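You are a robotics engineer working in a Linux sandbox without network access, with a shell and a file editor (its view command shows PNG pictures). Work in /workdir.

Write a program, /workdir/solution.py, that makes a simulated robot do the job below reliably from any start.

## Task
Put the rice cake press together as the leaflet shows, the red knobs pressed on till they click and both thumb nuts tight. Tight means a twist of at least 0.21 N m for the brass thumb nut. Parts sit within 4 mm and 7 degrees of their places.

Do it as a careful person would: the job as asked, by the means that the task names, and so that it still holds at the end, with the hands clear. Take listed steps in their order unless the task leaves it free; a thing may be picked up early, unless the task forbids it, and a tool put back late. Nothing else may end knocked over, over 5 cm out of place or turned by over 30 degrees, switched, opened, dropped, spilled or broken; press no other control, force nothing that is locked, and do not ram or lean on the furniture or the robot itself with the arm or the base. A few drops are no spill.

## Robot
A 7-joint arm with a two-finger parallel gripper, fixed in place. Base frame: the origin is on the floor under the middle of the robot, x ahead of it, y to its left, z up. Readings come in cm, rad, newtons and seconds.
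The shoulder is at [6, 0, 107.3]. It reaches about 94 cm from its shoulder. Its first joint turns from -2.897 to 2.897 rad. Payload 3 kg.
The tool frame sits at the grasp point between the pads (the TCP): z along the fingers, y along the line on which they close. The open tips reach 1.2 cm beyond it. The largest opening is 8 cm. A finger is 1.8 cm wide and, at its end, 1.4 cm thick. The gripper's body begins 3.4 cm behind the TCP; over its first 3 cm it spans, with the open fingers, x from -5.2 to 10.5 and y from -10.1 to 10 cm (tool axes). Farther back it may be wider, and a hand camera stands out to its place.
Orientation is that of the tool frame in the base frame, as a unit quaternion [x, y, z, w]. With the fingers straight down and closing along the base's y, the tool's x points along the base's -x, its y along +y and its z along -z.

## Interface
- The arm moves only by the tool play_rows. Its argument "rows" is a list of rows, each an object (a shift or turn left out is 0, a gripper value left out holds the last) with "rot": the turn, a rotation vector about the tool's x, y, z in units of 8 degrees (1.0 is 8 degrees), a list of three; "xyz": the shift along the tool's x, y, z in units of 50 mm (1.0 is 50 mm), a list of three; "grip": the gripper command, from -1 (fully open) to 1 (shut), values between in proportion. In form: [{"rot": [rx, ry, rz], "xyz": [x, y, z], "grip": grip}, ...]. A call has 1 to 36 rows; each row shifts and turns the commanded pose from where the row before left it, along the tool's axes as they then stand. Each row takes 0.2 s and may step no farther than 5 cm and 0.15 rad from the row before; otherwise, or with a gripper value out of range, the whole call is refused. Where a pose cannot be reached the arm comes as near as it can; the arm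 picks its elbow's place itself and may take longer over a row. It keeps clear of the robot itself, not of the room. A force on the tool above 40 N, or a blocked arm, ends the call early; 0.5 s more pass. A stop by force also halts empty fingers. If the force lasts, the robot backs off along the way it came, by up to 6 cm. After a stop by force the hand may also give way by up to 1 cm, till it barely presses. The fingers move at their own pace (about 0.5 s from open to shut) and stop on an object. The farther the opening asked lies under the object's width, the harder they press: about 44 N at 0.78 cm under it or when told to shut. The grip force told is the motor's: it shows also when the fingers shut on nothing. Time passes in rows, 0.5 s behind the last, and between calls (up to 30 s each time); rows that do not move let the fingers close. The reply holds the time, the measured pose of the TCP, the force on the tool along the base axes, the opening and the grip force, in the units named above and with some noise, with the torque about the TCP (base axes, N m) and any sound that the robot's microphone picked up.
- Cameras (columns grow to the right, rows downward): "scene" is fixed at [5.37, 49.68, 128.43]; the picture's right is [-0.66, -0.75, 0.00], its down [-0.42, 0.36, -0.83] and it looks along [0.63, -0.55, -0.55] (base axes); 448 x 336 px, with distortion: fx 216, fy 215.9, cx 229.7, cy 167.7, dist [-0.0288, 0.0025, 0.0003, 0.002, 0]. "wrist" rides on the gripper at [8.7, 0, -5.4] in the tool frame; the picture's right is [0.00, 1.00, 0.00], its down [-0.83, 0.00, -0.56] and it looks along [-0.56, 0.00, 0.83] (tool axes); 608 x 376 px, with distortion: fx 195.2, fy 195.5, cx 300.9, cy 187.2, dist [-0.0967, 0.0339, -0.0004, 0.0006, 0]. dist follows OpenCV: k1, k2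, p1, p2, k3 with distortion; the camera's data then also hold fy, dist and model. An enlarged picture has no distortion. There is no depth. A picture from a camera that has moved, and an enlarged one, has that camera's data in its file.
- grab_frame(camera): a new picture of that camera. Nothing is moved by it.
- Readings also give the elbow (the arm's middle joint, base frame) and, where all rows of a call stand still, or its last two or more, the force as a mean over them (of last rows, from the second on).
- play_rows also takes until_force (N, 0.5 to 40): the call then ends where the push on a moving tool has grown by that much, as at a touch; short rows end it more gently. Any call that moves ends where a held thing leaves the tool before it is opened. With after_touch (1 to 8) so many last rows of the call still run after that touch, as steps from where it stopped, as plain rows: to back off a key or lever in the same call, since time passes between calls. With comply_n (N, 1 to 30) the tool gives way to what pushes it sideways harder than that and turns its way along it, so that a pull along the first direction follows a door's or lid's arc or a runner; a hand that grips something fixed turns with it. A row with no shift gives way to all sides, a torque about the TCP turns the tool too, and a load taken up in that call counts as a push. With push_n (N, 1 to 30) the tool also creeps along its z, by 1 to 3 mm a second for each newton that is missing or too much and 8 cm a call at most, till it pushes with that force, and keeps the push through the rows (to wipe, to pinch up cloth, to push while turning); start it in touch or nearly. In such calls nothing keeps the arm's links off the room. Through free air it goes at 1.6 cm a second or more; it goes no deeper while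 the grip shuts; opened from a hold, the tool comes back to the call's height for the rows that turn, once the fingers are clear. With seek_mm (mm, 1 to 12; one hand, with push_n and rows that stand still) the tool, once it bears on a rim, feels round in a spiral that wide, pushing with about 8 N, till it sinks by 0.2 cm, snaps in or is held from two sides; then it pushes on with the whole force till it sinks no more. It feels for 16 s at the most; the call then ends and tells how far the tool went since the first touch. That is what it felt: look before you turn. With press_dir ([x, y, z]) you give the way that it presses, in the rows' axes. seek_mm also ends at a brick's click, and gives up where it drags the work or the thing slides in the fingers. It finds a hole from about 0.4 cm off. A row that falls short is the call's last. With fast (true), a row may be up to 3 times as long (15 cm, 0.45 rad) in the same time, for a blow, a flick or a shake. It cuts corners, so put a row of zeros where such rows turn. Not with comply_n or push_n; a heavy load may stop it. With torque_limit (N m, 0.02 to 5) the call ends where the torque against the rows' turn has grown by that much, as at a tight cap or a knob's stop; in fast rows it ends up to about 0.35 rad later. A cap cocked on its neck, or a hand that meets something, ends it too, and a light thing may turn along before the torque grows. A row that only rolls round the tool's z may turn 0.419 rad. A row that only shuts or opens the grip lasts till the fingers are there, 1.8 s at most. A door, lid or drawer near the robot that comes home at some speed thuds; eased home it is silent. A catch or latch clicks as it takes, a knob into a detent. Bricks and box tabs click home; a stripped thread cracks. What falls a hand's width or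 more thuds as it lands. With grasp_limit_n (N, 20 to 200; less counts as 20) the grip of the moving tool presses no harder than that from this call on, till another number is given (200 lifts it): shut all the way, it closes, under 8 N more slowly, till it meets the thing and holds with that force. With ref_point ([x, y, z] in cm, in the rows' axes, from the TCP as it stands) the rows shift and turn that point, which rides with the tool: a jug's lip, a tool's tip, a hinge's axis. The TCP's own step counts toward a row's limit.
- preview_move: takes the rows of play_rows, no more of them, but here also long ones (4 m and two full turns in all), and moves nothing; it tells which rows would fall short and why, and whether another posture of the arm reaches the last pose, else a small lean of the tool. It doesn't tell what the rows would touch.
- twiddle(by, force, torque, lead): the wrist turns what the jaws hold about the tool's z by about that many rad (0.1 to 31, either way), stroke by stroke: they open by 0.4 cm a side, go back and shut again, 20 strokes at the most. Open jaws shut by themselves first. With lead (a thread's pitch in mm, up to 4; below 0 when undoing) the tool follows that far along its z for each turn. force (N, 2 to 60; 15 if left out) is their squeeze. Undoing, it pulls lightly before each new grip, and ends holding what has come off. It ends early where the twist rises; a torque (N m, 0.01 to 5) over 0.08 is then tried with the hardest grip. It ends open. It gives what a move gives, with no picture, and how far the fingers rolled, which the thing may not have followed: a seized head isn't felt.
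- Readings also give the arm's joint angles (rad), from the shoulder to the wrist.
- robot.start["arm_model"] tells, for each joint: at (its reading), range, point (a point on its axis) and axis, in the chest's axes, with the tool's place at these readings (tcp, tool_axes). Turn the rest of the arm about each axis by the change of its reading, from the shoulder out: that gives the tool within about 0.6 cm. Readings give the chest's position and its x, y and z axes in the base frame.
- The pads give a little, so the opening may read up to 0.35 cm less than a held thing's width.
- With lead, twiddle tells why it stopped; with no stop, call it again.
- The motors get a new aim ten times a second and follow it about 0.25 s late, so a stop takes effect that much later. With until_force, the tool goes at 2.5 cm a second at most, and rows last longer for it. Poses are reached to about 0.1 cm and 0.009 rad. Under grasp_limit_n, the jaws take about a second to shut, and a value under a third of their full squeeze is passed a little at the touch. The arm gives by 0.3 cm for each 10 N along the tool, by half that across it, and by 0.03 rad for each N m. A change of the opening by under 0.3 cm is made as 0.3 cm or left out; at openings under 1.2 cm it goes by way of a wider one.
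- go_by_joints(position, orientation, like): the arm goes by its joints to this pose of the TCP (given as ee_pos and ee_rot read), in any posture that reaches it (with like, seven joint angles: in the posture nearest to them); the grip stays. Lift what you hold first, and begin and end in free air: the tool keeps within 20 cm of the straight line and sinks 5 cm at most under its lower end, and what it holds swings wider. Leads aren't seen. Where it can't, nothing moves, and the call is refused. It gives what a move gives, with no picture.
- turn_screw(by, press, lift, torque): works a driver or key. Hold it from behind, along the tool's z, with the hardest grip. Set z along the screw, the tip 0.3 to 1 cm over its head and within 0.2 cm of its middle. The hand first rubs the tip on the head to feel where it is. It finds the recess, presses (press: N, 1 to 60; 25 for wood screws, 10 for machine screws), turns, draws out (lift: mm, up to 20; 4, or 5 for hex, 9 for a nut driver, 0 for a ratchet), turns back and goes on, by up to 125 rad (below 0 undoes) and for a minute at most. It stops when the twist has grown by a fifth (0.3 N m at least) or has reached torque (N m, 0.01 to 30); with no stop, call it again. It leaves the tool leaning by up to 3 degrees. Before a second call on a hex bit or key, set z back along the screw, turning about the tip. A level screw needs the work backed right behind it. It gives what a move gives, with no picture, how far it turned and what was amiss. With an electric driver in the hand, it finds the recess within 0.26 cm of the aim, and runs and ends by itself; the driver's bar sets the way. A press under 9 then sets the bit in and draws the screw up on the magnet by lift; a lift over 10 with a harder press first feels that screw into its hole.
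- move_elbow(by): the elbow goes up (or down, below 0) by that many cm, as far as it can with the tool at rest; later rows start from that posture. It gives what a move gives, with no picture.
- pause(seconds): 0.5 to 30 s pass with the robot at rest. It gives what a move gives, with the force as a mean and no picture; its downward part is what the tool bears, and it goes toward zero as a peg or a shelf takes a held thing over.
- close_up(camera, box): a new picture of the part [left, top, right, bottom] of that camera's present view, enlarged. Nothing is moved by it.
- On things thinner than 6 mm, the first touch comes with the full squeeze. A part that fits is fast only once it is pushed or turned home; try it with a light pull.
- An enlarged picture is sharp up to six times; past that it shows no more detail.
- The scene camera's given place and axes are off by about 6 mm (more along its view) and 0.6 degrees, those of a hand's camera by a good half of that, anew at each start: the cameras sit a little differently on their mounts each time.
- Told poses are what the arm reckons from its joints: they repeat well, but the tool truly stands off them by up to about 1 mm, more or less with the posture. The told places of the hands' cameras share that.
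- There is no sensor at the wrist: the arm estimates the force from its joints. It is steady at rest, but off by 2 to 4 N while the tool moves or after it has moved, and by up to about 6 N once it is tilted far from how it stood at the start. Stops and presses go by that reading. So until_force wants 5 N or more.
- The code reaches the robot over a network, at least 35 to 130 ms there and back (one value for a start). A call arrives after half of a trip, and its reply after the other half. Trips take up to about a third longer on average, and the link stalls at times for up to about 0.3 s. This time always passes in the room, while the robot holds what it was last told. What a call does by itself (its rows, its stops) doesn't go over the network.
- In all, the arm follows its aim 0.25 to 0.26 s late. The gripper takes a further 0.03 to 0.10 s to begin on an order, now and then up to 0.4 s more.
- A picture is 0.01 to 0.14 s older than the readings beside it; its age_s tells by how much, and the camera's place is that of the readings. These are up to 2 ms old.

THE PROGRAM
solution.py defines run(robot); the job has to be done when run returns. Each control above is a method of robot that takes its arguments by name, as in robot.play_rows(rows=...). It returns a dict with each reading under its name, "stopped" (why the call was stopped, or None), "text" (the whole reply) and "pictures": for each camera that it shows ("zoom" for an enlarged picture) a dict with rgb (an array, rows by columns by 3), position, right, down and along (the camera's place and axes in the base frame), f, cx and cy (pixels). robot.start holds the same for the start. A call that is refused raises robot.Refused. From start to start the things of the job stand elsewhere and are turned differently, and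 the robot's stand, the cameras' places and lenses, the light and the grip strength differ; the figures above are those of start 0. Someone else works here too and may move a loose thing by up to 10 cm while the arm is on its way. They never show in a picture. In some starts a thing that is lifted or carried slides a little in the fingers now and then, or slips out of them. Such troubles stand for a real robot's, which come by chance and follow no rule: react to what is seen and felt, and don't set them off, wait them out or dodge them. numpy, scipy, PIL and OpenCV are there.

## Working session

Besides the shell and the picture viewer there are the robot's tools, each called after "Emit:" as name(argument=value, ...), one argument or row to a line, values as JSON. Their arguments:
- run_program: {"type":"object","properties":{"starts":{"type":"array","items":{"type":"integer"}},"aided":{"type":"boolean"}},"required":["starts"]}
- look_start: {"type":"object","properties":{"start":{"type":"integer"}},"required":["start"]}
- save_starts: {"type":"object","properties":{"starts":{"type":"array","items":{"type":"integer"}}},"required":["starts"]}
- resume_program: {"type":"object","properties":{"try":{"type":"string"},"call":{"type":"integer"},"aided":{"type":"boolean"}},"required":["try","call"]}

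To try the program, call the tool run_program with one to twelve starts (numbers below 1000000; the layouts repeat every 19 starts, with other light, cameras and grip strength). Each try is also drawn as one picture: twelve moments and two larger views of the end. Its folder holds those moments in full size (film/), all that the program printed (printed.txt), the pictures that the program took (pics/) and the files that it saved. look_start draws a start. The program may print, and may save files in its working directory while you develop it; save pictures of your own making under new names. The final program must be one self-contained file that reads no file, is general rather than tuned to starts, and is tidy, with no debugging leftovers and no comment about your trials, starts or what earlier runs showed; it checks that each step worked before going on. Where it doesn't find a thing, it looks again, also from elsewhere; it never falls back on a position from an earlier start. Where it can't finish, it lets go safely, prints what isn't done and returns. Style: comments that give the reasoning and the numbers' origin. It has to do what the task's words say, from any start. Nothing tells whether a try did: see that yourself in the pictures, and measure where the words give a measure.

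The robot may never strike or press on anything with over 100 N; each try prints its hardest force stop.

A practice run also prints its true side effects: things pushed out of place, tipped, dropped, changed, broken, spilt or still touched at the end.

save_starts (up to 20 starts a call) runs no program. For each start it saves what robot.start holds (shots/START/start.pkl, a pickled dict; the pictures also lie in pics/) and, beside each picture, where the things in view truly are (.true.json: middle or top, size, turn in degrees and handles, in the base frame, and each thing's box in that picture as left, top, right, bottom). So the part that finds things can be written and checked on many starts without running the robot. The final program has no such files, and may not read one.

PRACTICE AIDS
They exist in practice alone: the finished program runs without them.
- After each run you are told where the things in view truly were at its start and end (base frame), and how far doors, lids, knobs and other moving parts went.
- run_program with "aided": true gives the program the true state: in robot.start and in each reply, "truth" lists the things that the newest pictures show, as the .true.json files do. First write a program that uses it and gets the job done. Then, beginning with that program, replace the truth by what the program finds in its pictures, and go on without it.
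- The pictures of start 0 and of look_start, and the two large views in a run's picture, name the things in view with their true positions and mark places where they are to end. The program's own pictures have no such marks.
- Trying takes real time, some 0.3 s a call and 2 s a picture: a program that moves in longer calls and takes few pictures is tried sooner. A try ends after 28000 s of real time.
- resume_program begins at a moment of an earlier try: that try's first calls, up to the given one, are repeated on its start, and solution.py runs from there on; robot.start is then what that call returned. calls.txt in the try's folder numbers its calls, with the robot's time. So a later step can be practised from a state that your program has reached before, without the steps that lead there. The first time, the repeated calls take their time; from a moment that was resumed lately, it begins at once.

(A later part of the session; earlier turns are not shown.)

```bash
cd /workdir; cat src/50_room.py src/55_grasps.py
```

```text
# ---------------------------------------------------------------- room for the hand

# Boxes round the hand in the tool frame, as two corners; the fingers are added by their opening.
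HAND = [((-2.35, -10.1, -5.5), (2.35, 10.1, -3.4)),     # the body, which widens toward the wrist
        ((-2.8, -10.2, -7.5), (2.8, 10.2, -5.5)),
        ((-3.2, -10.4, -12.6), (3.2, 10.4, -7.5)),
        ((-5.2, -1.8, -8.5), (0.0, 1.8, -3.4)),         # a plug's housing
        ((0.0, -2.1, -10.0), (8.5, 2.1, -3.9)),         # the camera's stalk
        ((8.5, -2.1, -10.0), (10.7, 2.1, -5.2)),        # and the camera
        ((-2.5, -9.0, -19.0), (2.5, 9.0, -12.0))]       # the handle on the last link
LAST_LINK = (4.5, -10.2)                    # its radius, and where along the tool it begins
WRIST = (20.7, 8.8)                         # the wrist lies so far behind the TCP and beside the tool's axis
UPPER_ARM, FOREARM = 32.7, 39.3             # from the arm's model; the forearm's axis lies 12 degrees steeper
ARM_SPAN = (22.5, 71.5)                     # how near and how far from the shoulder the wrist can be
# The last joint allows -119 to 209 degrees between the hand's yaw and its azimuth; near those
# ends the elbow swings out.
TWIST = (-100.0, 190.0)
LEAFLET_LEAN, LEAFLET_TOP = 20.0, 100.0
CORNERS = np.array(list(itertools.product((0, 1), repeat=3)))


def twist(pose):
    return wrap(pose.yaw - azimuth(pose.place), -135.0)


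def wrist_of(places, fingers):
    """Where the wrist is for these TCP places and directions of the fingers."""
    behind = places - WRIST[0] * fingers
    inward = SHOULDER - behind
    inward = inward - (inward * fingers).sum(-1, keepdims=True) * fingers
    return behind + WRIST[1] * inward / np.linalg.norm(inward, axis=-1, keepdims=True)


def span(pose):
    return float(np.linalg.norm(wrist_of(pose.place, pose.axis(2)) - SHOULDER))


def wrist_angles(pose):
    """How far the hand bends down from the forearm, and how far the forearm rolls for a hand that leans
    sideways. The roll is most where the two are in line, and it adds to the twist of the last joint."""
    fingers = pose.axis(2)
    reach = wrist_of(pose.place, fingers) - SHOULDER
    length, out = np.linalg.norm(reach), heading(bearing(reach))
    dip = np.arccos(np.clip((length ** 2 + FOREARM ** 2 - UPPER_ARM ** 2) / (2 * length * FOREARM), -1, 1))
    slope = np.arcsin(reach[2] / length) - dip - np.radians(12.0)
    bend, side = fingers @ (np.sin(slope) * out - np.cos(slope) * UP), fingers @ np.cross(UP, out)
    # The elbow takes up the first 5 degrees by swinging out.
    return np.degrees([np.arcsin(bend), np.arctan2(side - np.clip(side, -0.09, 0.09), max(bend, 1e-3))])


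def at_ease(pose):
    """Whether the arm holds this pose with its elbow up and no joint near its end."""
    if not ARM_SPAN[0] < span(pose) < ARM_SPAN[1]:
        return False
    bend, roll = wrist_angles(pose)         # the wrist bends up by 33 degrees at most
    return bend > -25 and abs(roll) < 35 and all(TWIST[0] < twist(pose) + share * roll < TWIST[1] for share in (0, 1))


def at_a_stretch(pose):
    """Whether the arm holds this pose at all. When it is nearly straight, it can roll about itself
    so that the hand lies in its plane; the last joint's turn is then reckoned from that plane."""
    inward = pose.inv().apply(SHOULDER)
    return at_ease(pose) or (60.0 < span(pose) < ARM_SPAN[1] + 0.3 and -110 < wrap(bearing(inward), -135.0) < 212
                             and -125 < twist(pose) < 215)


def within_reach(pose, spare=0.0):
    """The pose, drawn toward the robot as far as the arm needs."""
    for _ in range(60):
        if span(pose) <= ARM_SPAN[1] - spare:
            break
        pose = pose.shifted(-0.5 * heading(azimuth(pose.place)))
    return pose


def finger_boxes(opening):
    """A finger is 1.4 cm thick at its end and about 2.6 cm at its root."""
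    return [((-x, side * opening / 2, z0), (x, side * (opening / 2 + thick), z1))
            for side in (-1, 1) for x, thick, z0, z1 in ((0.95, 1.4, -1.0, 1.2), (1.1, 2.6, -3.4, -1.0))]


def shell(kind):
    """Points on the outside of a part, close enough that no finger fits between them."""
    if kind in TURNED:
        lows = [0.0] + [top for _, top in TURNED[kind]]
        return np.array([radius * heading(angle) + z * UP for (radius, top), low in zip(TURNED[kind], lows)
                         for z in np.linspace(top, low, int(top - low) + 2)
                         for angle in np.linspace(0, 360, max(6, int(9 * radius)), endpoint=False)])
    length, width, top, _ = SLABS[kind]
    points = [[x, y, top] for x in np.linspace(-length / 2, length / 2, int(length) + 1)
              for y in np.linspace(-width / 2, width / 2, int(width / 1.5) + 1)]
    points += (CORNERS[::2] * [length, width, 0] - [length / 2, width / 2, 0]).tolist()
    uprights = {"base": ("post", POST_X), "holder": ("peg", (-3.0, 3.0))}.get(kind, (None, ()))
    return np.vstack([points] + [shell(uprights[0]) + [x, 0, 0] for x in uprights[1]])


SHELLS = {kind: shell(kind) for kind in [*SLABS, *TURNED]}


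def corners_of(boxes):
    return np.array(boxes, float)[:, CORNERS, np.arange(3)].reshape(-1, 3)


class Thing:
    """A part, where it was last seen."""

    def __init__(self, kind, pose, score=1.0):
        self.kind, self.pose, self.score = kind, pose, score
        self.fitted = kind == "base"        # whether it is part of the press
        self.fallen = False                 # whether it lies other than upright on the table

    def points(self):
        return self.pose.apply(SHELLS[self.kind])


class Room:
    """What stands on the table. All of it rises from the table, so a hand that is clear of it at
    some pose is also clear on the way straight down to that pose."""

    def __init__(self):
        self.things = []
        self.leaflet = None                 # the pose of its foot, and its width
        self.clutter = np.zeros((0, 3))
        self.table = None
        self.shunned = []                   # poses of the tool at which a grasp has failed

    def loose(self, kind):
        return [thing for thing in self.things if thing.kind == kind and not thing.fitted]

    def without(self, things):
        room = copy.copy(self)
        room.things = [thing for thing in self.things if thing not in things]
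        return room

    def points(self):
        return np.vstack([thing.points() for thing in self.things] + [self.clutter, self.leaflet_edges()])

    def leaflet_edges(self):
        if self.leaflet is None:
            return np.zeros((0, 3))
        (foot, width), rise = self.leaflet, LEAFLET_TOP - TABLE
        side, top = width / 2 * X, rise * (UP + np.tan(np.radians(LEAFLET_LEAN)) * Y)
        corners = [-side, top - side, top + side, side]
        return foot.apply(np.vstack([np.linspace(a, b, 36) for a, b in zip(corners, corners[1:])]))

    def leaflet_gap(self, points):
        """The distance of points from the leaflet, taken as a wedge with its prop behind it."""
        if self.leaflet is None:
            return np.full(points.shape[:-1], np.inf)
        (foot, width), lean = self.leaflet, np.radians(LEAFLET_LEAN)
        x, y, z = np.moveaxis(foot.inv().apply(points), -1, 0)
        return np.max([z * np.sin(lean) - y * np.cos(lean), np.abs(x) - width / 2, z + TABLE - LEAFLET_TOP, y - 20.0], axis=0)

    def gaps(self, poses, boxes, arm=True):
        """For each pose of the tool, the least distance (up to 5 cm) of its boxes from the room.

        With `arm`, the arm's last links count too, and so does the table.
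        """
        places = np.array([pose.place for pose in poses])
        turns = np.array([pose.turn.as_matrix() for pose in poses])
        boxes = np.sort(np.array(boxes, float), axis=1)
        corners = corners_of(boxes) @ turns.transpose(0, 2, 1) + places[:, None]
        gap = np.minimum(self.leaflet_gap(corners).min(1), 5.0)
        points = self.points()
        if arm:
            gap = np.minimum(gap, corners[..., 2].min(1) - TABLE)
            # The wrist and the forearm, as balls of 6.5 cm on the way to the shoulder; both bulge to the left.
            wrist = wrist_of(places, turns[..., 2])
            back = (SHOULDER - wrist) / np.linalg.norm(SHOULDER - wrist, axis=1, keepdims=True)
            left = np.cross(turns[..., 2], wrist - places) / WRIST[1]
            for ball in (places - WRIST[0] * turns[..., 2], wrist, wrist + 7 * back, wrist + 14 * back,
                         wrist + 7 * left, wrist + 7 * left + 8 * back):
                if len(points):
                    gap = np.minimum(gap, cKDTree(points).query(ball)[0] - 6.5)
                gap = np.minimum(gap, self.leaflet_gap(ball) - 6.5)
        low, high = corners.min((0, 1)) - 5.0, corners.max((0, 1)) + 5.0
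        points = points[((points > low) & (points < high)).all(1)]
        if not len(points):
            return gap
        local = ((points - places[:, None]) @ turns).astype(np.float32).transpose(2, 0, 1).copy()
        for first, last in boxes.astype(np.float32):
            out = [np.maximum(np.maximum(first[i] - local[i], local[i] - last[i]), 0) for i in range(3)]
            gap = np.minimum(gap, np.sqrt((out[0] ** 2 + out[1] ** 2 + out[2] ** 2).min(1)))
        if arm:
            beside = np.maximum(np.hypot(local[0], local[1]) - LAST_LINK[0], 0)
            gap = np.minimum(gap, np.hypot(beside, np.maximum(local[2] - LAST_LINK[1], 0)).min(1))
        return gap

    def hides(self, place, eye):
        """Whether the leaflet or the press stands in the line of sight from `eye` to `place`."""
        sight = np.linspace(place, eye, 80)
        press = [thing.points() for thing in self.things if thing.fitted]
        return self.leaflet_gap(sight).min() < 0 or bool(press and cKDTree(np.vstack(press)).query(sight)[0].min() < 0.9)


# ---------------------------------------------------------------- choosing how to hold a part

TILTS = (0, -8, -15, -22, -30, 8, 15)       # of the hand, in the order of liking
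FAR_TILTS = (21, 28, 34, -38, -45, -52)     # for parts in a corner or at the end of the arm's reach


def tilts_for(kind):
    """The tilts at which a part can be fitted. A nut is turned about the fingers' axis."""
    return (0,) if kind in SLABS or kind == "nut" else TILTS


def tips_under(tilt):
    """How far the fingertips reach below the TCP: they end 1.2 cm beyond it and 0.9 cm to each side."""
    return 1.2 * np.cos(np.radians(tilt)) + 0.9 * abs(np.sin(np.radians(tilt)))


def hold_for(kind, tilt, short=0.0, higher=0.0):
    """The pose of a part in the tool frame when it is taken at this tilt, the TCP `short` of its axis."""
    return Pose([-short * np.sign(tilt), 0.0, TIPS[kind] + higher + tips_under(tilt)], hand_down(0.0, tilt)).inv()


def gape(kind):
    """How far the fingers open for a part. Bars lie close together; a tamper's disc is wider anyway."""
    return width_of(kind) + (0.8 if kind in SLABS else 1.2)


def lowest(kind, seat, again=False):
    """A tube is let go a little over its seat, since the post would meet the palm; `again`, it is held nearer its top."""
    return seat.shifted((2.0 if again else 2.6) * UP) if kind == "tube" else seat


def marks_for(room, kind, tools):
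    """How much room the hand has to take or leave a part at each of these poses; below 0 it is too tight."""
    # Beside a bar the fingers open no more than there is room for.
    boxes = finger_boxes(width_of(kind) - 0.4 if kind in SLABS else gape(kind))
    hand, fingers = room.gaps(tools, HAND), room.gaps(tools, boxes, arm=False)
    failed = [any(np.linalg.norm(tool.place - old.place) < 2.0 and (old.turn.inv() * tool.turn).magnitude() < 0.4
                  for old in room.shunned) for tool in tools]
    return np.min([hand - 0.45, 3 * (fingers - 0.15), np.where(failed, 0.01, 1.5)], axis=0)


def best_pose(room, kind, pose, hold, twisted=45.0, allowed=at_ease):
    """The tool's pose with the most room for a part so held at `pose`, and its mark.

    A round part may face any way, a bar two.
    """
    yaws = pose.yaw + np.arange(0.0, 360.0, 180.0 if kind in SLABS else 6.0)
    tools = [tool for tool in (standing(pose.place, yaw) * hold.inv() for yaw in yaws) if allowed(tool)]
    if not tools:
        return None, -9.0
    marks = marks_for(room, kind, tools)
    # Among equals: an arm that is not quite stretched, and a twist near the one it has.
    liking = [0.2 * min(ARM_SPAN[1] - span(tool), 2.0) - abs(twist(tool) - twisted) / 1500 for tool in tools]
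    best = int(np.argmax(np.where(marks > 0, marks + liking, marks - 1)))
    return tools[best], float(marks[best])


def grasp_for_seat(room, thing, seat, twisted=45.0):
    """A grasp with which the part can also go to its seat, or None."""
    kind, room = thing.kind, room.without([thing])
    options = []
    for tilt in () if thing.fallen else tilts_for(kind):
        hold = hold_for(kind, tilt)
        grasp, mark = best_pose(room, kind, thing.pose, hold, twisted)
        if mark > 0 and kind not in SLABS:
            mark = min(mark, best_pose(room, kind, lowest(kind, seat), hold)[1])
        if mark > 0:
            options.append((mark - abs(tilt) / 30, grasp))
        if mark > 0.6:
            break
    return max(options, key=lambda option: option[0])[1] if options else None


def over_table(tool):
    """How much lower the tool could be before the hand or the fingertips come too near the table."""
    hand, fingers = (tool.apply(corners_of(boxes))[:, 2].min() - TABLE for boxes in (HAND, finger_boxes(4.0)))
    return min(hand - 0.45, fingers - 0.12)


def laid(kind, lean):
    """The pose of a part that touches the plane z = 0 at this lean."""
    part = leaning(lean)
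    return part.shifted(-part.apply(SHELLS[kind])[:, 2].min() * UP)


def lying_lean(kind):
    """The lean of a part that lies on its side. A tamper rests on its disc's edge and its pin."""
    return 107 if kind == "tamper" else 90


def set_down(kind, hold):
    """How to put a part so held on the table: the pose of the spot in the tool frame, and the part's lean.

    Let go at up to 38 degrees, a part rocks onto its foot, and a tube at up to 8. If the hand cannot
    tilt far enough for that, the part is laid on its side, to be gripped anew. By its centre of mass,
    a nut would fall onto its head from 113 degrees on, a knob from 126.
    """
    fingers = hold.inv().axis(2)
    tilt = np.degrees(np.arctan2(fingers[0], -fingers[2]))
    upright, lying = range(0, 4 if kind == "tube" else 31, 3), range(lying_lean(kind), 109 if kind == "nut" else 120, 3)
    for lean in (0,) if kind in SLABS else (*upright, *lying):
        tool = laid(kind, np.copysign(lean, tilt)) * hold.inv()
        if abs(abs(tilt) - lean) < 68 and over_table(tool.shifted(TABLE * UP)) > 0:
            return tool.inv(), lean
    return hold, np.inf


@functools.lru_cache(None)
def holds_across(kind):
    """All ways to hold a part with the fingers closing across its axis, each with the lean it would be left at."""
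    middle = {"tamper": 3.9, "tube": 8.8, "nut": 1.0}.get(kind, height_of(kind) / 2) * UP
    # Where that middle lies between the pads. A flat nut can be turned far only if it is held in their corner.
    places = [(0.0, 0.0, z) for z in (0.0, 0.3, 0.6, 0.85)] + [(x, 0.0, 1.0) for x in (-0.5, 0.5)] * (kind == "nut")
    holds = []
    for tilt, place in itertools.product((0,) if kind in SLABS else range(-180, 180, 5), places):
        hold = Pose(middle - hand_down(0.0, tilt).apply(place), hand_down(0.0, tilt)).inv()
        if hold.apply(SHELLS[kind])[:, 2].min() > -3.0 and (abs(tilt) <= 90 or kind not in REVERSIBLE):
            holds.append((hold, set_down(kind, hold)[1] + 5 * np.sum(np.abs(place))))   # a deep grip is worth a few degrees
    return sorted((option for option in holds if option[1] < np.inf), key=lambda option: option[1])


def fallen_grasp(room, thing, most=np.inf):
    """A grasp on a fallen part from which it can be turned as far upright as may be, or None.

    With it the part can be left at a lean of `most` or less.
    """
    kind, room = thing.kind, room.without([thing])
    poses = [thing.pose, turned_over(kind, thing.pose)][:1 + (kind in REVERSIBLE)]
    if kind not in SLABS:
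        poses = [spun(pose, np.cross(UP, pose.axis(2))) for pose in poses]
    poses = [pose * standing(np.zeros(3), yaw) for pose in poses for yaw in range(0, 360, 180 if kind in SLABS else 15)]
    poses = [pose for pose in poses if abs(pose.axis(1)[2]) < 0.4]          # the wide hand cannot lean far sideways
    best, grasp = -np.inf, None
    for hold, lean in holds_across(kind):
        if 0.6 - lean / 20 < best or lean > most:
            break
        tools = [tool for tool in (pose * hold.inv() for pose in poses)
                 if tool.axis(2)[2] < -0.6 and over_table(tool) > 0 and at_ease(tool)]
        for tool, mark in zip(tools, marks_for(room, kind, tools) if tools else []):
            worth = min(mark, 0.6) - lean / 20 - abs(tool.axis(1)[2]) - abs(tool.tilt) / 300
            if mark > 0 and worth > best:
                best, grasp = worth, tool
    return grasp


def any_grasp(room, thing, twisted=45.0, bold=True):
    """A grasp that will do for moving the part on the table, or None.

    A full grip from an easy posture comes first. Failing that, and if `bold`, the arm stretches, and
    the pads take the part off their middle or higher up: a tamper by its pin, others by their upper half.
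    """
    if thing.fallen:
        return fallen_grasp(room, thing)
    kind, room = thing.kind, room.without([thing])
    high = {"tamper": 1.9, "ring": 0.3, "knob": 0.4, "nut": 0.3}.get(kind, 0.0)
    awkward = [(0.0, 0.0), (0.5, 0.0), (-0.5, 0.0), (0.0, high), (0.6, high), (-0.5, high), (1.1, 0.0)]
    for allowed, offsets in [(at_ease, awkward[:1]), (at_a_stretch, awkward)][:1 + bold]:
        options = []
        for tilt, (short, higher) in itertools.product((0,) if kind in SLABS else TILTS + FAR_TILTS, offsets):
            grasp, mark = best_pose(room, kind, thing.pose, hold_for(kind, tilt, short, higher), twisted, allowed)
            if mark > 0:
                ease = min(mark, 0.8) + 0.5 * min(ARM_SPAN[1] - span(grasp), 1.5)
                if ease > 1.5:
                    return grasp
                options.append((ease - abs(tilt) / 90 - abs(short) / 3 - 0.1 * (higher > 0), grasp))
        if options:
            return max(options, key=lambda option: option[0])[1]
    return None


def drags_for(room, thing):
    """Ways to draw a part into the open with shut fingertips on its top, best first, as (tool's pose, shift)."""
    room, points, middle = room.without([thing]), thing.points(), middle_of(thing.kind, thing.pose)
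    near = points[np.linalg.norm((points - middle)[:, :2], axis=1) < 2.6]
    top = near[near[:, 2] > near[:, 2].max() - 0.15].mean(0)
    others = cKDTree(room.points())

    def openness(way):
        gaps = [min(others.query(points + far * way)[0].min(), room.leaflet_gap(points + far * way).min(),
                    depth_in(room.table, middle + far * way) - 3.0, 8.0) for far in (1.0, 2.0, 4.0, 6.0, 12.0, 18.0)]
        return 3 * min(gaps[:4]) + np.mean(gaps) - (flat_distance(middle, SHOULDER) > 70) * 3.0 * way @ heading(azimuth(middle))

    for way, length in itertools.product(sorted(map(heading, range(0, 360, 15)), key=openness, reverse=True), (6.0, 2.0)):
        # A part that rolls falls behind the fingertips, so they begin on its far side.
        tools = [Pose(top - 0.3 * way + tips_under(tilt) * UP, hand_down(yaw, tilt))
                 for tilt in TILTS + FAR_TILTS for yaw in range(0, 360, 15)]
        tools = [tool for tool in tools if at_a_stretch(tool) and at_a_stretch(tool.shifted(length * way))]
        if tools:
            gaps = np.min([room.gaps([tool.shifted(far * way) for tool in tools], HAND + finger_boxes(0.0))
                           for far in np.arange(0.0, length + 1, 2.0)], axis=0)
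            liking = np.minimum(gaps, 1.0) - [abs(tool.tilt) / 100 for tool in tools]
            best = int(np.argmax(np.where(gaps > 0.25, liking, -9)))
            if gaps[best] > 0.25:
                yield tools[best], length * way
```

```bash
cd /workdir; cat src/60_arm.py
```

```text
# ---------------------------------------------------------------- the arm and its camera

class Trouble(Exception):
    """A step did not go as planned; it can be tried again after a new look."""


SHORT = "the arm fell short"


def line(start, goal, step, least=1):
    """Poses on the straight way from one pose to another, a row apart."""
    turn = (start.turn.inv() * goal.turn).as_rotvec()
    count = max(least, int(np.ceil(max(np.linalg.norm(goal.place - start.place) / step, np.linalg.norm(turn) / 0.12))))
    return [Pose(start.place + f * (goal.place - start.place), start.turn * Rotation.from_rotvec(f * turn))
            for f in np.arange(1, count + 1) / count]


def swing(start, goal):
    """Poses on a way round the shoulder, on which the last joint stays within its range."""
    ends = np.array([[azimuth(p.place), flat_distance(p.place, SHOULDER), p.place[2], twist(p)] for p in (start, goal)])
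    leans = [about_z(-p.yaw) * p.turn for p in (start, goal)]
    lean = (leans[0].inv() * leans[1]).as_rotvec()
    change = ends[1] - ends[0]
    length = np.linalg.norm([np.radians(change[0]) * ends[:, 1].max(), change[1], change[2]])
    count = max(1, int(np.ceil(max(length / 3.5, (np.radians(abs(change[0] + change[3])) + np.linalg.norm(lean)) / 0.13))))
    poses = []
    for f in np.arange(count + 1) / count:
        around, out, z, twisted = ends[0] + f * change
        poses.append(Pose(at_height(SHOULDER + out * heading(around), z),
                          about_z(around + twisted) * leans[0] * Rotation.from_rotvec(f * lean)))
    return poses


class Arm:
    """Moves the tool. Each move is reckoned from the pose last read, so no error adds up."""

    def __init__(self, robot, room):
        self.robot, self.room = robot, room
        self.load = None                    # the thing in the fingers
        self.hold = None                    # its pose in the tool frame
        self.width = 0.0                    # and its width between the pads
        self.heard = ""
        self.stalled = False                # whether the last twiddle ended at a rising twist
        self.read(robot.start)

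    def read(self, reply):
        self.reply = reply
        self.pose = Pose(reply["ee_pos"], Rotation.from_quat(reply["ee_rot"]))
        self.opening = float(reply["grip_width"])
        self.heard += f" {reply.get('heard', '')}"
        log_reply(reply)  #dbg
        return reply["stopped"]

    def follow(self, poses, rest=0, opening=None, **options):
        """Goes through the poses, a row each, and rests; returns why it was stopped, or None."""
        way = [self.pose]
        for goal in poses + [poses[-1] if poses else self.pose] * rest:
            way += line(way[-1], goal, 4.8)
        steps = [a.inv() * b for a, b in zip(way, way[1:])]
        rows = [{"xyz": (step.place / 5).tolist(), "rot": (step.turn.as_rotvec(degrees=True) / 8).tolist()} for step in steps]
        if opening is not None:
            rows[0]["grip"] = float(np.clip(1 - opening / 4, -1, 1))
        for first in range(0, len(rows), 36):
            stopped = self.read(self.robot.play_rows(rows=rows[first:first + 36], **options))
            if stopped:
                return stopped
            if poses and np.linalg.norm(self.pose.place - way[min(first + 36, len(rows))].place) > 0.8:
                return SHORT
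        return None

    def grip(self, opening):
        self.follow([], rest=3, opening=opening)

    def holding(self):
        return self.opening > self.width - 0.45

    def check(self, stopped):
        """Raises if the load is gone or a free move was stopped."""
        if self.load is not None and not self.holding():
            raise Trouble(f"the {self.load.kind} slipped out")
        if stopped:
            raise Trouble(f"a move was stopped: {stopped}")

    def move(self, goal, step=3.0, rest=0, **options):
        self.check(self.follow(line(self.pose, goal, step), rest, **options))

    def rise(self, by, step=1.0):
        self.move(self.pose.shifted(by * UP), step)

    def push(self, force, rows, **options):
        """Presses straight down with this force for so many rows."""
        self.follow([], rest=rows, push_n=force, press_dir=self.pose.turn.inv().apply(-UP).tolist(), **options)
        self.check(None)

    def stir(self, radius, by):
        """Sinks by so much while it goes round three times at this radius; takes back what it could not sink."""
        start = self.pose
        self.follow([start.shifted(radius * min(5 * f, 1.0, 12 * (1 - f)) * heading(1080 * f) - by * f * UP)
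                     for f in np.arange(1, 35) / 34], rest=2)
        self.check(None)
        held = self.pose.place[2] - start.place[2] + by
        if held > 0.15:
            self.rise(held)

    def twiddle(self, **options):
        self.stalled = bool(self.read(self.robot.twiddle(**options)))

    def back_out(self, by=2.0):
        """Goes slowly straight up, off whatever the hand or its load is on or next to."""
        for _ in range(10):
            self.follow(line(self.pose, within_reach(self.pose.shifted(by * UP)), 0.5))
            if self.gaps([self.pose])[0] > 0.5:
                break

    def gaps(self, poses, opening=None):
        """The room left round the hand, its fingers and its load at these poses."""
        boxes = HAND + finger_boxes(self.opening if opening is None else opening)
        if self.load is not None:
            points = self.hold.apply(SHELLS[self.load.kind])
            boxes.append((points.min(0), points.max(0)))
        return self.room.without([self.load]).gaps(poses, boxes)

    def route(self, goal, opening):
        """Up, across and down, no higher than it takes to pass everything by 1.5 cm.

        Keeping low spares a part a long fall if it slips.
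        """
        way = swing(self.pose, goal)
        # Where the way begins or ends close to something, it need not keep farther off than that.
        spare = np.clip(self.gaps([self.pose, goal], opening).min() - 0.1, 0.3, 1.5) if len(way) < 4 else 1.5
        floor = min(self.pose.place[2], goal.place[2])
        while True:
            across = [within_reach(Pose(at_height(p.place, max(p.place[2], floor)), p.turn)) for p in way]
            easy = floor > TABLE + 25 or max(abs(wrist_angles(pose)[1]) for pose in across) < 45
            if floor > LEAFLET_TOP + 12 or easy and self.gaps(across, opening).min() > spare:
                break
            floor += 1.5
        ends = [line(a, b, 3.0) if np.linalg.norm(a.place - b.place) > 0.01 else []
                for a, b in ((self.pose, across[0]), (across[-1], goal))]
        log("travel", goal.place, round(twist(goal)), round(goal.tilt), "floor", round(floor, 1), "q", np.array(self.reply["joint angles"]))  #dbg
        # A row of rest at each corner keeps the arm from cutting it.
        return ends[0] + ends[0][-1:] + across[1:] + across[-1:] * bool(ends[1]) + ends[1]

    def unwind(self):
        """Brings the elbow back into the upright plane through the hand, if it has swung out of it.

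        The first and third joints can wind against each other until one is at its end. The move by
        joints may sink by 5 cm, so it is made well over the leaflet's top.
        """
        if abs(self.reply["joint angles"][2]) < 0.9:
            return
        log("UNWIND", np.array(self.reply["joint angles"]))  #dbg
        height = max(self.pose.place[2], LEAFLET_TOP + 12.0)
        self.follow(line(self.pose, within_reach(Pose(at_height(self.pose.place, height), self.pose.turn), 3.0), 3.0))
        around, twisted = azimuth(self.pose.place), np.clip(twist(self.pose), -60.0, 150.0)
        if self.pose.place[2] > LEAFLET_TOP + 6.0:
            self.check(self.read(self.robot.go_by_joints(
                position=at_height(SHOULDER + 50.0 * heading(around), height).tolist(),
                orientation=hand_down(around + twisted).as_quat().tolist(),
                like=[float(np.radians(around)), 0.1, 0.0, 1.7, 0.0, 1.3, float(-np.radians(twisted))])))
        log("UNWOUND", np.array(self.reply["joint angles"]), self.pose.place, twisted)  #dbg

    def travel(self, goal, rest=0, opening=None):
        for _ in range(3):
            if self.load is None or _:
                self.unwind()
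            stopped = self.follow(self.route(goal, max(self.opening, opening or 0.0)), rest, opening)
            if stopped != SHORT:
                break
            log("SHORT", self.reply["text"].replace("\n", " | "))  #dbg
            self.read(self.robot.move_elbow(by=20.0))
        self.check(stopped)

    def settle(self, goal, probes=((0.0, 0.0, 0.0),), within=0.03):
        """Creeps to a pose until the `probes` (tool frame) lie `within` their places, seen from above.

        The joints stick and then jump by some 0.5 mm, so this takes a few tries.
        """
        aim = self.pose.place
        for attempt in range(12):
            miss = np.linalg.norm((self.pose.apply(probes) - goal.apply(probes))[:, :2], axis=1).max()
            if miss < within * (1 + attempt / 10) and abs(self.pose.place[2] - goal.place[2]) < 0.12:
                break
            share = 1.0 if miss > 0.15 else 0.6
            step = self.pose.inv() * goal
            aim = aim + share * (goal.place - self.pose.place)
            self.move(self.pose.nudged(share * np.append(step.place, step.turn.as_rotvec())), rest=1)
            if np.linalg.norm(aim - self.pose.place) > 0.25:        # it is held; more would only strain it
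                self.move(self.pose.shifted(self.pose.place - aim), rest=1)
                log("HELD")  #dbg
                break
        log("settled", attempt, round(miss, 3))  #dbg

    def lower(self, z, step=0.1, force=7.0, up=UP):
        """Goes down along `up` until the TCP is at `z` or meets something; returns what is left of the way."""
        if self.pose.place[2] > z:
            self.follow(line(self.pose, self.pose.shifted((z - self.pose.place[2]) / up[2] * up), step), until_force=force)
            self.check(None)
        return self.pose.place[2] - z


class Eye:
    """The hand camera. The arm has to be at rest for a picture, which is up to 0.14 s old."""

    # as told: it looks at the fingers at 34.2 degrees
    TOLD = Pose([8.66, 0.0, -5.37], Rotation.from_euler("zy", [90.0, -34.2], degrees=True))

    def __init__(self, robot, arm):
        self.robot, self.arm = robot, arm
        self.lens = robot.start["pictures"]["wrist"]
        self.mount = self.TOLD
        self.wood = wood_colour(self.lens["rgb"])

    def view(self, picture):
        # The picture gives the hand's turn more finely than the readings do.
        tool = Pose(self.arm.pose.place, (told_pose(picture) * self.TOLD.inv()).turn)
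        return View(picture, tool * self.mount, self.wood, tool)

    def part(self, box):
        return self.view(self.robot.close_up(camera="wrist", box=[float(b) for b in box])["pictures"]["zoom"])

    def between(self):
        """An enlarged picture of what is between and under the fingers."""
        return self.part([140, 60, 464, 345] if self.arm.opening > 4.5 else [190, 60, 414, 345])

    def whole(self):
        return self.view(self.robot.grab_frame(camera="wrist")["pictures"]["wrist"])

    def on(self, points, margin=1.0):
        """An enlarged picture that holds these points with a margin, as far as the camera sees them."""
        lens = View(self.lens, self.arm.pose * self.mount, self.wood)
        points = (np.reshape(points, (-1, 1, 3)) + margin * np.vstack([np.eye(3), -np.eye(3)])).reshape(-1, 3)
        size = np.array(lens.image.shape[1::-1], float)
        pixels = np.clip(lens.project(points), 0, size)
        half = size / 2 * np.clip((np.ptp(pixels, axis=0) / size).max(), 1 / 6, 0.75)
        middle = np.clip((pixels.min(0) + pixels.max(0)) / 2, half, size - half)
        return self.part([*(middle - half), *(middle + half)])

    def above(self, place, turn, height):
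        """The tool's pose that puts the camera `height` over a place."""
        return Pose(place + height * UP - turn.apply(self.mount.place), turn)
```

```bash
cd /workdir; cat src/70_scout.py
```

```text
# ---------------------------------------------------------------- keeping track of the table

class Scout:
    """Finds the parts, and finds them again when they have been moved."""

    def __init__(self, robot, arm, eye, room):
        self.robot, self.arm, self.eye, self.room = robot, arm, eye, room
        self.base = None
        self.explored = False
        self.surveys = 0
        self.bench = None                   # where the plate lay at first, with y away from the robot
        self.lost = {}                      # for each kind of part, the place where one was last seen or held

    def find_plate(self):
        """Looks for the green plate in the first pictures, then in a sweep round the robot."""
        def views():
            yield self.eye.view(self.robot.start["pictures"]["wrist"])
            scene = self.robot.start["pictures"]["scene"]
            yield View(scene, told_pose(scene), wood_colour(scene["rgb"]))
            for around in (20, -30, 70, -80, 120):
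                self.arm.travel(Pose(at_height(SHOULDER + 50 * heading(around), 108), hand_down(around, -5)), rest=2)
                yield self.eye.whole()

        for view in views():
            guesses = slab_guesses(Plan([view], SHOULDER, TABLE + 1, 95, 0.3), "plate")
            if guesses:
                place = guesses[0].place
                return standing(place, wrap(guesses[0].yaw, azimuth(place) - 180, 180))
        raise Trouble("the green plate is nowhere to be seen")

    def overview(self):
        """Pictures of the whole bench from 42 cm up, over the leaflet's top; each time from a little elsewhere."""
        shift = (0.0, 7.0, -7.0)[self.surveys % 3]
        self.surveys += 1
        turn = hand_down(self.bench.yaw + 180, -24)
        places = [self.bench.apply([x + shift, 5.0 - shift, 0.0]) for x in (-50, -28, -6, 16, 38)]
        if flat_distance(places[-1], self.arm.pose.place) < flat_distance(places[0], self.arm.pose.place):
            places.reverse()
        views = []
        for place in places:
            self.arm.travel(within_reach(self.eye.above(place, turn, 42.0), 2.0), rest=2)
            views.append(self.eye.part([114, 8, 494, 243]))     # all above the fingers, 44 degrees each way
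        keep("overview", views)  #dbg
        return views

    def find_slab(self, views, plan, kind, known=()):
        """The pose of a flat part that lies on the table, or None."""
        guesses = [guess for guess in slab_guesses(plan, kind) if depth_in(self.room.table, guess.place) > 0]
        # Edges agree less until the camera is calibrated, and the top bar's are faint.
        least = 0.2 if self.eye.mount is Eye.TOLD or kind == "top bar" else 0.55
        pose = best_fit(views, kind, [*guesses, *known], least)
        return None if pose is None else standing(pose.place, wrap(pose.yaw, self.bench.yaw - 90, 180))

    def map_table(self, views):
        """Notes the table, the base, the bars and the leaflet."""
        room = self.room
        plan = Plan(views, self.bench.place, TABLE + 1.1, 70, 0.15)
        room.table = find_table(plan)
        poses = {kind: self.find_slab(views, plan, kind) for kind in ("base", "plate", "press bar", "top bar")}
        if poses["base"] is None or poses["plate"] is None:
            raise Trouble("the base and the plate are not both to be seen")
        room.things = [Thing(kind, pose) for kind, pose in poses.items() if pose is not None]
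        self.base = room.things[0]
        plan = Plan(views, self.bench.place, TABLE, 75, 0.25)
        room.leaflet, room.clutter = find_leaflet(plan, self.base.pose, room.table), find_clutter(plan)
        log("leaflet", [(self.base.pose.inv().apply(p.place), round(p.yaw - self.base.pose.yaw), round(w)) for p, w in [room.leaflet] * (room.leaflet is not None)])  #dbg

    def calibrate(self, more_views):
        """The camera sits some millimetres off its told place; the parts have less than one of play."""
        plate = self.room.loose("plate")[0]
        views = []
        # Turning the hand all round shows the camera's shift; two heights and tilts tell its lean
        # from that, and both ends of the plate its turn about the fingers.
        for x, twisted, tilt, height in ((13, 165, -10, 20), (-13, 120, -25, 30), (13, 70, 0, 24),
                                         (-13, 20, 5, 20), (13, -30, -25, 30), (-13, -75, -10, 24)):
            place = plate.pose.apply([x, 0.0, 1.0])
            self.arm.travel(self.clear_of_all(self.eye.above(place, hand_down(azimuth(place) + twisted, tilt), height)),
                            rest=2)
            views.append(self.eye.part([152, 0, 456, 188]))
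        keep("cal", views)  #dbg
        mount, pose, support = calibrate(views, self.eye.mount, plate.pose)
        log("mount", (self.eye.TOLD.inv() * mount).place * 10, (self.eye.TOLD.inv() * mount).turn.as_rotvec() * 1e3, support)  #dbg
        if support < 0.6:
            raise Trouble("the pictures of the plate do not agree")
        self.eye.mount, plate.pose = mount, pose
        for view in more_views:
            view.camera = view.tool * mount

    def explore(self):
        self.bench = self.find_plate()
        views = self.overview()
        self.map_table(views)
        self.calibrate(views)
        self.map_table(views)
        self.notice(views, 45.0)
        self.explored = True
        log("found", [(t.kind, round(t.score, 2)) for t in self.room.things])  #dbg

    def survey(self):
        """Looks over the whole bench again, and closely at each part that is not seen where it was."""
        room = self.room
        views = self.overview()
        plan = Plan(views, self.bench.place, TABLE + 1.1, 70, 0.15)
        self.check_press(self.find_slab(views, plan, "base", [self.base.pose]))
        room.things = [thing for thing in room.things if not thing.fallen]      # they are sought anew
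        before = {thing: thing.pose.place for kind in STEPS for thing in room.loose(kind)}
        for thing in before:
            thing.score = 0.0
        for kind in ("plate", "press bar", "top bar"):
            for thing in room.loose(kind):
                pose = self.find_slab(views, plan, kind, [thing.pose])
                if pose is not None:
                    thing.pose, thing.score = pose, 1.0
        self.notice(views, 45.0)
        for thing in [thing for kind in STEPS for thing in room.loose(kind)]:
            if thing not in before or thing.score == 0 or flat_distance(thing.pose.place, before[thing]) > 1.0:
                self.inspect(thing)
        for kind in STEPS:
            self.hunt(kind, views)

    def check_press(self, seen):
        """If the base seems to have moved, its posts decide; the parts on it hide much of its outline."""
        known = self.base.pose
        if seen is None or np.abs(seen.apply(POSTS) - known.apply(POSTS)).max() < 0.8:
            return
        for pose in (known, seen):
            self.move_press(pose)
            try:
                return self.measure_posts(hand_down(wrap(pose.yaw, azimuth(pose.place) - 45, 180), -15))
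            except Trouble:
                self.move_press(known)

    def hunt(self, kind, views):
        """Looks for the missing parts of a kind at the likeliest places, last where one was lost."""
        room, lost = self.room, self.lost.get(kind)

        def missing():
            return sum(thing.kind == kind for thing in room.things) < len(STEPS[kind][0])

        if missing():
            places = suspects(room, views, kind)
            places.sort(key=lambda found: (0 if lost is None else flat_distance(found[0].place, lost.place) / 100) - found[1])
            log("suspects", kind, [(p.place[:2].round(), round(p.yaw), round(s, 2)) for p, s in places])  #dbg
            for pose in [pose for pose, _ in places[:5]] + [lost] * (lost is not None):
                if missing():
                    room.things.append(Thing(kind, standing(at_height(pose.place, TABLE), pose.yaw)))
                    self.inspect(room.things[-1])
            if lost is not None and missing():
                self.lost[kind] = lost

    def look_round(self, place, margin):
        """Enlarged pictures of a place from four sides, some 30 degrees from the upright."""
        views, yaw = [], azimuth(place) + 90
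        for out, left in ((-1, -1), (1, -1), (1, 1), (-1, 1)):
            eye = place + 9.0 * (out * heading(yaw - 90) + left * heading(yaw))
            pose = self.eye.above(eye, hand_down(yaw, -20 - 10 * left), 17.0 + margin / 2)
            self.arm.travel(self.clear_of_all(pose), rest=2, opening=8.0)
            views.append(self.eye.on(place, margin))
        return views

    def inspect(self, thing):
        """Measures a loose part however it lies. Returns whether it is there; if not, it is struck off."""
        room, kind = self.room, thing.kind
        middle = middle_of(kind, thing.pose)
        views = self.look_round(middle, 20.0 if kind in SLABS else 4.0 + height_of(kind) / 2)
        keep("inspect " + kind, views)  #dbg
        others = [other for other in room.things if other.kind == kind and other is not thing]
        press = cKDTree(np.vstack([other.points() for other in room.things if other.fitted])[:, :2])
        on_press = press.query(thing.points()[:, :2])[0].min() < 2.0
        for level in (0.0, 4.0, 8.0, 12.0)[:4 if on_press else 1]:
            floor = standing(at_height(middle, TABLE + level), bearing(thing.pose.axis(0)))
            pose, support = find_fallen(views, kind, floor, others)
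            log("inspect", kind, middle.round(1), level, "->", middle_of(kind, pose), "lean", round(np.degrees(np.arccos(pose.axis(2)[2]))), round(support, 2))  #dbg
            if support > 0.57:              # the leaflet's lines come to 0.53, a half-hidden part to 0.6
                break
        else:
            self.lose(thing)
            return False
        thing.pose, thing.score = pose, support
        foot = TABLE + SLABS["holder"][2] * (kind == "tube" and pose.place[2] > TABLE + 0.6)
        thing.fallen = bool(pose.axis(2)[2] < 0.98 or thing.points()[:, 2].max() > foot + height_of(kind) + 0.45)
        if not thing.fallen:
            thing.pose = standing(at_height(middle_of(kind, pose), foot), bearing(pose.axis(0)))
        return True

    def lose(self, thing):
        self.room.things.remove(thing)
        self.lost[thing.kind] = thing.pose

    def clear_of_all(self, pose, away=UP):
        """The pose, raised and drawn in until the hand is within reach and 2 cm from everything."""
        while self.arm.gaps([within_reach(pose, 1.0)])[0] < 2.0:
            pose = pose.shifted(away)
        return within_reach(pose, 1.0)

    def notice(self, views, half, middle=None):
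        """Brings the loose round parts up to date with what these views show."""
        room = self.room
        for kind, (count, _, _) in ROUND.items():
            if sum(thing.kind == kind and thing.fitted for thing in room.things) == count:
                continue
            foot = TABLE + SLABS["holder"][2] * (kind == "tube")
            sights = []
            for view in views:
                def possible(top):
                    return depth_in(room.table, top) > -3 and not room.hides(top, view.place)

                sights += [(flat_distance(place, view.place) / (view.place[2] - foot), Thing(kind, standing(place), score))
                           for place, score in find_round(view, kind, foot, view.place if middle is None else middle, half, possible)]
            seen = []
            for _, thing in sorted(sights, key=lambda sight: sight[0]):         # the steepest view places it best
                if all(flat_distance(thing.pose.place, other.pose.place) > 2.0 for other in seen):
                    seen.append(thing)
            log("seen", kind, [(self.bench.inv().apply(t.pose.place)[:2].round(), round(t.score, 2)) for t in seen])  #dbg
            self.merge(kind, seen, views)
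        # The holder is known by the two tubes on its pegs.
        for a, b in itertools.combinations([thing.pose.place for thing in room.loose("tube")], 2):
            if abs(flat_distance(a, b) - 6.0) < 0.7:
                room.things = room.without(room.loose("holder")).things
                room.things.append(Thing("holder", standing(at_height((a + b) / 2, TABLE), bearing(b - a))))

    def merge(self, kind, seen, views):
        """Takes in new sightings. If the parts then are too many, those that these views miss have gone."""
        room = self.room
        unseen = [thing for thing in room.loose(kind) if thing is not self.arm.load]
        for new in seen:
            old = min(unseen, key=lambda thing: flat_distance(thing.pose.place, new.pose.place), default=None)
            if any(thing.fallen and flat_distance(middle_of(kind, thing.pose), new.pose.place) < 4.0 for thing in unseen):
                continue
            if old is not None and flat_distance(old.pose.place, new.pose.place) < 2.0:
                old.pose, old.score = standing(at_height(new.pose.place, old.pose.place[2])), new.score
                unseen.remove(old)
            else:
                room.things.append(new)

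        extra = sum(thing.kind == kind for thing in room.things) - ROUND[kind][0]
        missed = [thing for thing in unseen if not thing.fallen and any(view.shows(thing.pose.place) for view in views)]
        for thing in sorted(missed, key=lambda thing: thing.score)[:max(extra, 0)]:
            room.things.remove(thing)

    def locate(self, thing, grasp):
        """Looks at a loose part and its surroundings from over its grasp, and measures where it is."""
        kind, top = thing.kind, thing.pose.place + height_of(thing.kind) * UP
        if thing.fallen:
            if not self.inspect(thing):
                raise Trouble(f"the {kind} is not where it was")
            return
        if kind in SLABS:                   # a bar has to lie along the picture's long side
            pose = self.eye.above(top, hand_down(wrap(thing.pose.yaw + 90, azimuth(top) - 90, 180), -20), 28.0)
        else:
            pose = Pose(top + 18.0 * UP, hand_down(grasp.yaw, np.clip(grasp.tilt, -22, 0)))
        self.arm.travel(self.clear_of_all(pose), rest=2, opening=8.0)
        view = self.eye.on(thing.points(), 11.0)
        keep("locate " + kind, [view])  #dbg
        self.notice([view], 16.0, top)
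        if kind in SLABS:
            pose = self.find_slab([view], Plan([view], top, TABLE + 1.1, 30, 0.12), kind)
            if pose is None:
                raise Trouble(f"the {kind} is not where it was")
            thing.pose = pose
        if thing not in self.room.things:
            raise Trouble(f"the {kind} is not where it was")
        pose, support = fit([view], kind, thing.pose, (0, 1, 5) if kind in SLABS else (0, 1), shifts_in(X, Y, 0.6, 0.05))
        log("located", kind, pose.place, round(pose.yaw, 2), round(support, 2))  #dbg
        if support < (0.3 if kind in ("top bar", "tube") else 0.45):        # these two have faint edges
            self.lose(thing)
            raise Trouble(f"the {kind} is not where it was")
        thing.pose = pose

    def measure(self, feature, pose, turn, aside=np.zeros(3)):
        """Looks down on a feature of the press; returns where it is."""
        height = {"cup": 1.0, "pin": 7.4}.get(feature) or height_of(feature)
        top = pose.place + height * UP
        # The picture ends 10 degrees behind the fingers' direction, so a hand that leans forward stands back.
        hand = Pose(top, turn)
        sight = UP - np.tan(np.radians(max(hand.tilt + 3.0, 0.0))) * heading(hand.yaw)
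        self.arm.travel(self.clear_of_all(self.eye.above(top + aside + 12.0 * sight, turn, 0.0), sight), rest=2)
        view = self.eye.on(top, 3.6 if feature in ("cup", "ring") else 1.9)
        # A wide search may be drawn down a post's shank, so a narrow one is made as well.
        found, support = max((fit([view], feature, pose, (0, 1), shifts_in(X, Y, half, 0.04)) for half in (0.2, 0.5, 1.2)),
                             key=lambda found: found[1])
        log("measured", feature, found.place, (found.place - pose.place)[:2], round(support, 2), "from", (view.place - top).round(1))  #dbg
        if support < (0.3 if feature in ("cup", "ring") else 0.5):          # they are many-sided, so a circle fits less
            raise Trouble(f"a {feature} of the press is not where it was")
        return found

    def measure_posts(self, turn):
        """Places the base by the tips of its posts. The look goes past the side of a bar in the hand."""
        base = self.base
        ends = sorted(POST_X, key=lambda x: flat_distance(base.pose.apply([x, 0, 0]), self.arm.pose.place))
        # The camera is 12 cm over the post and about 5.3 cm over the bar, whose side it passes by 1.4 cm.
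        aside = -(self.arm.width / 2 + 1.4) * 12.0 / 5.3 * base.pose.axis(1) * (self.arm.load is not None)
        tips = {x: self.measure("post", base.pose * Pose([x, 0, 0]), turn, aside).place for x in ends}
        left, right = (tips[x] for x in POST_X)
        log("posts apart", round(flat_distance(left, right), 3))  #dbg
        if abs(flat_distance(left, right) - 2 * POST_X[1]) > 0.15:
            raise Trouble("the posts' places do not agree")
        self.move_press(standing((left + right) / 2, bearing(right - left)))

    def move_press(self, pose):
        """Notes a new pose of the base and of all that is fitted to it."""
        change = pose * self.base.pose.inv()
        for thing in self.room.things:
            if thing.fitted:
                thing.pose = change * thing.pose
```

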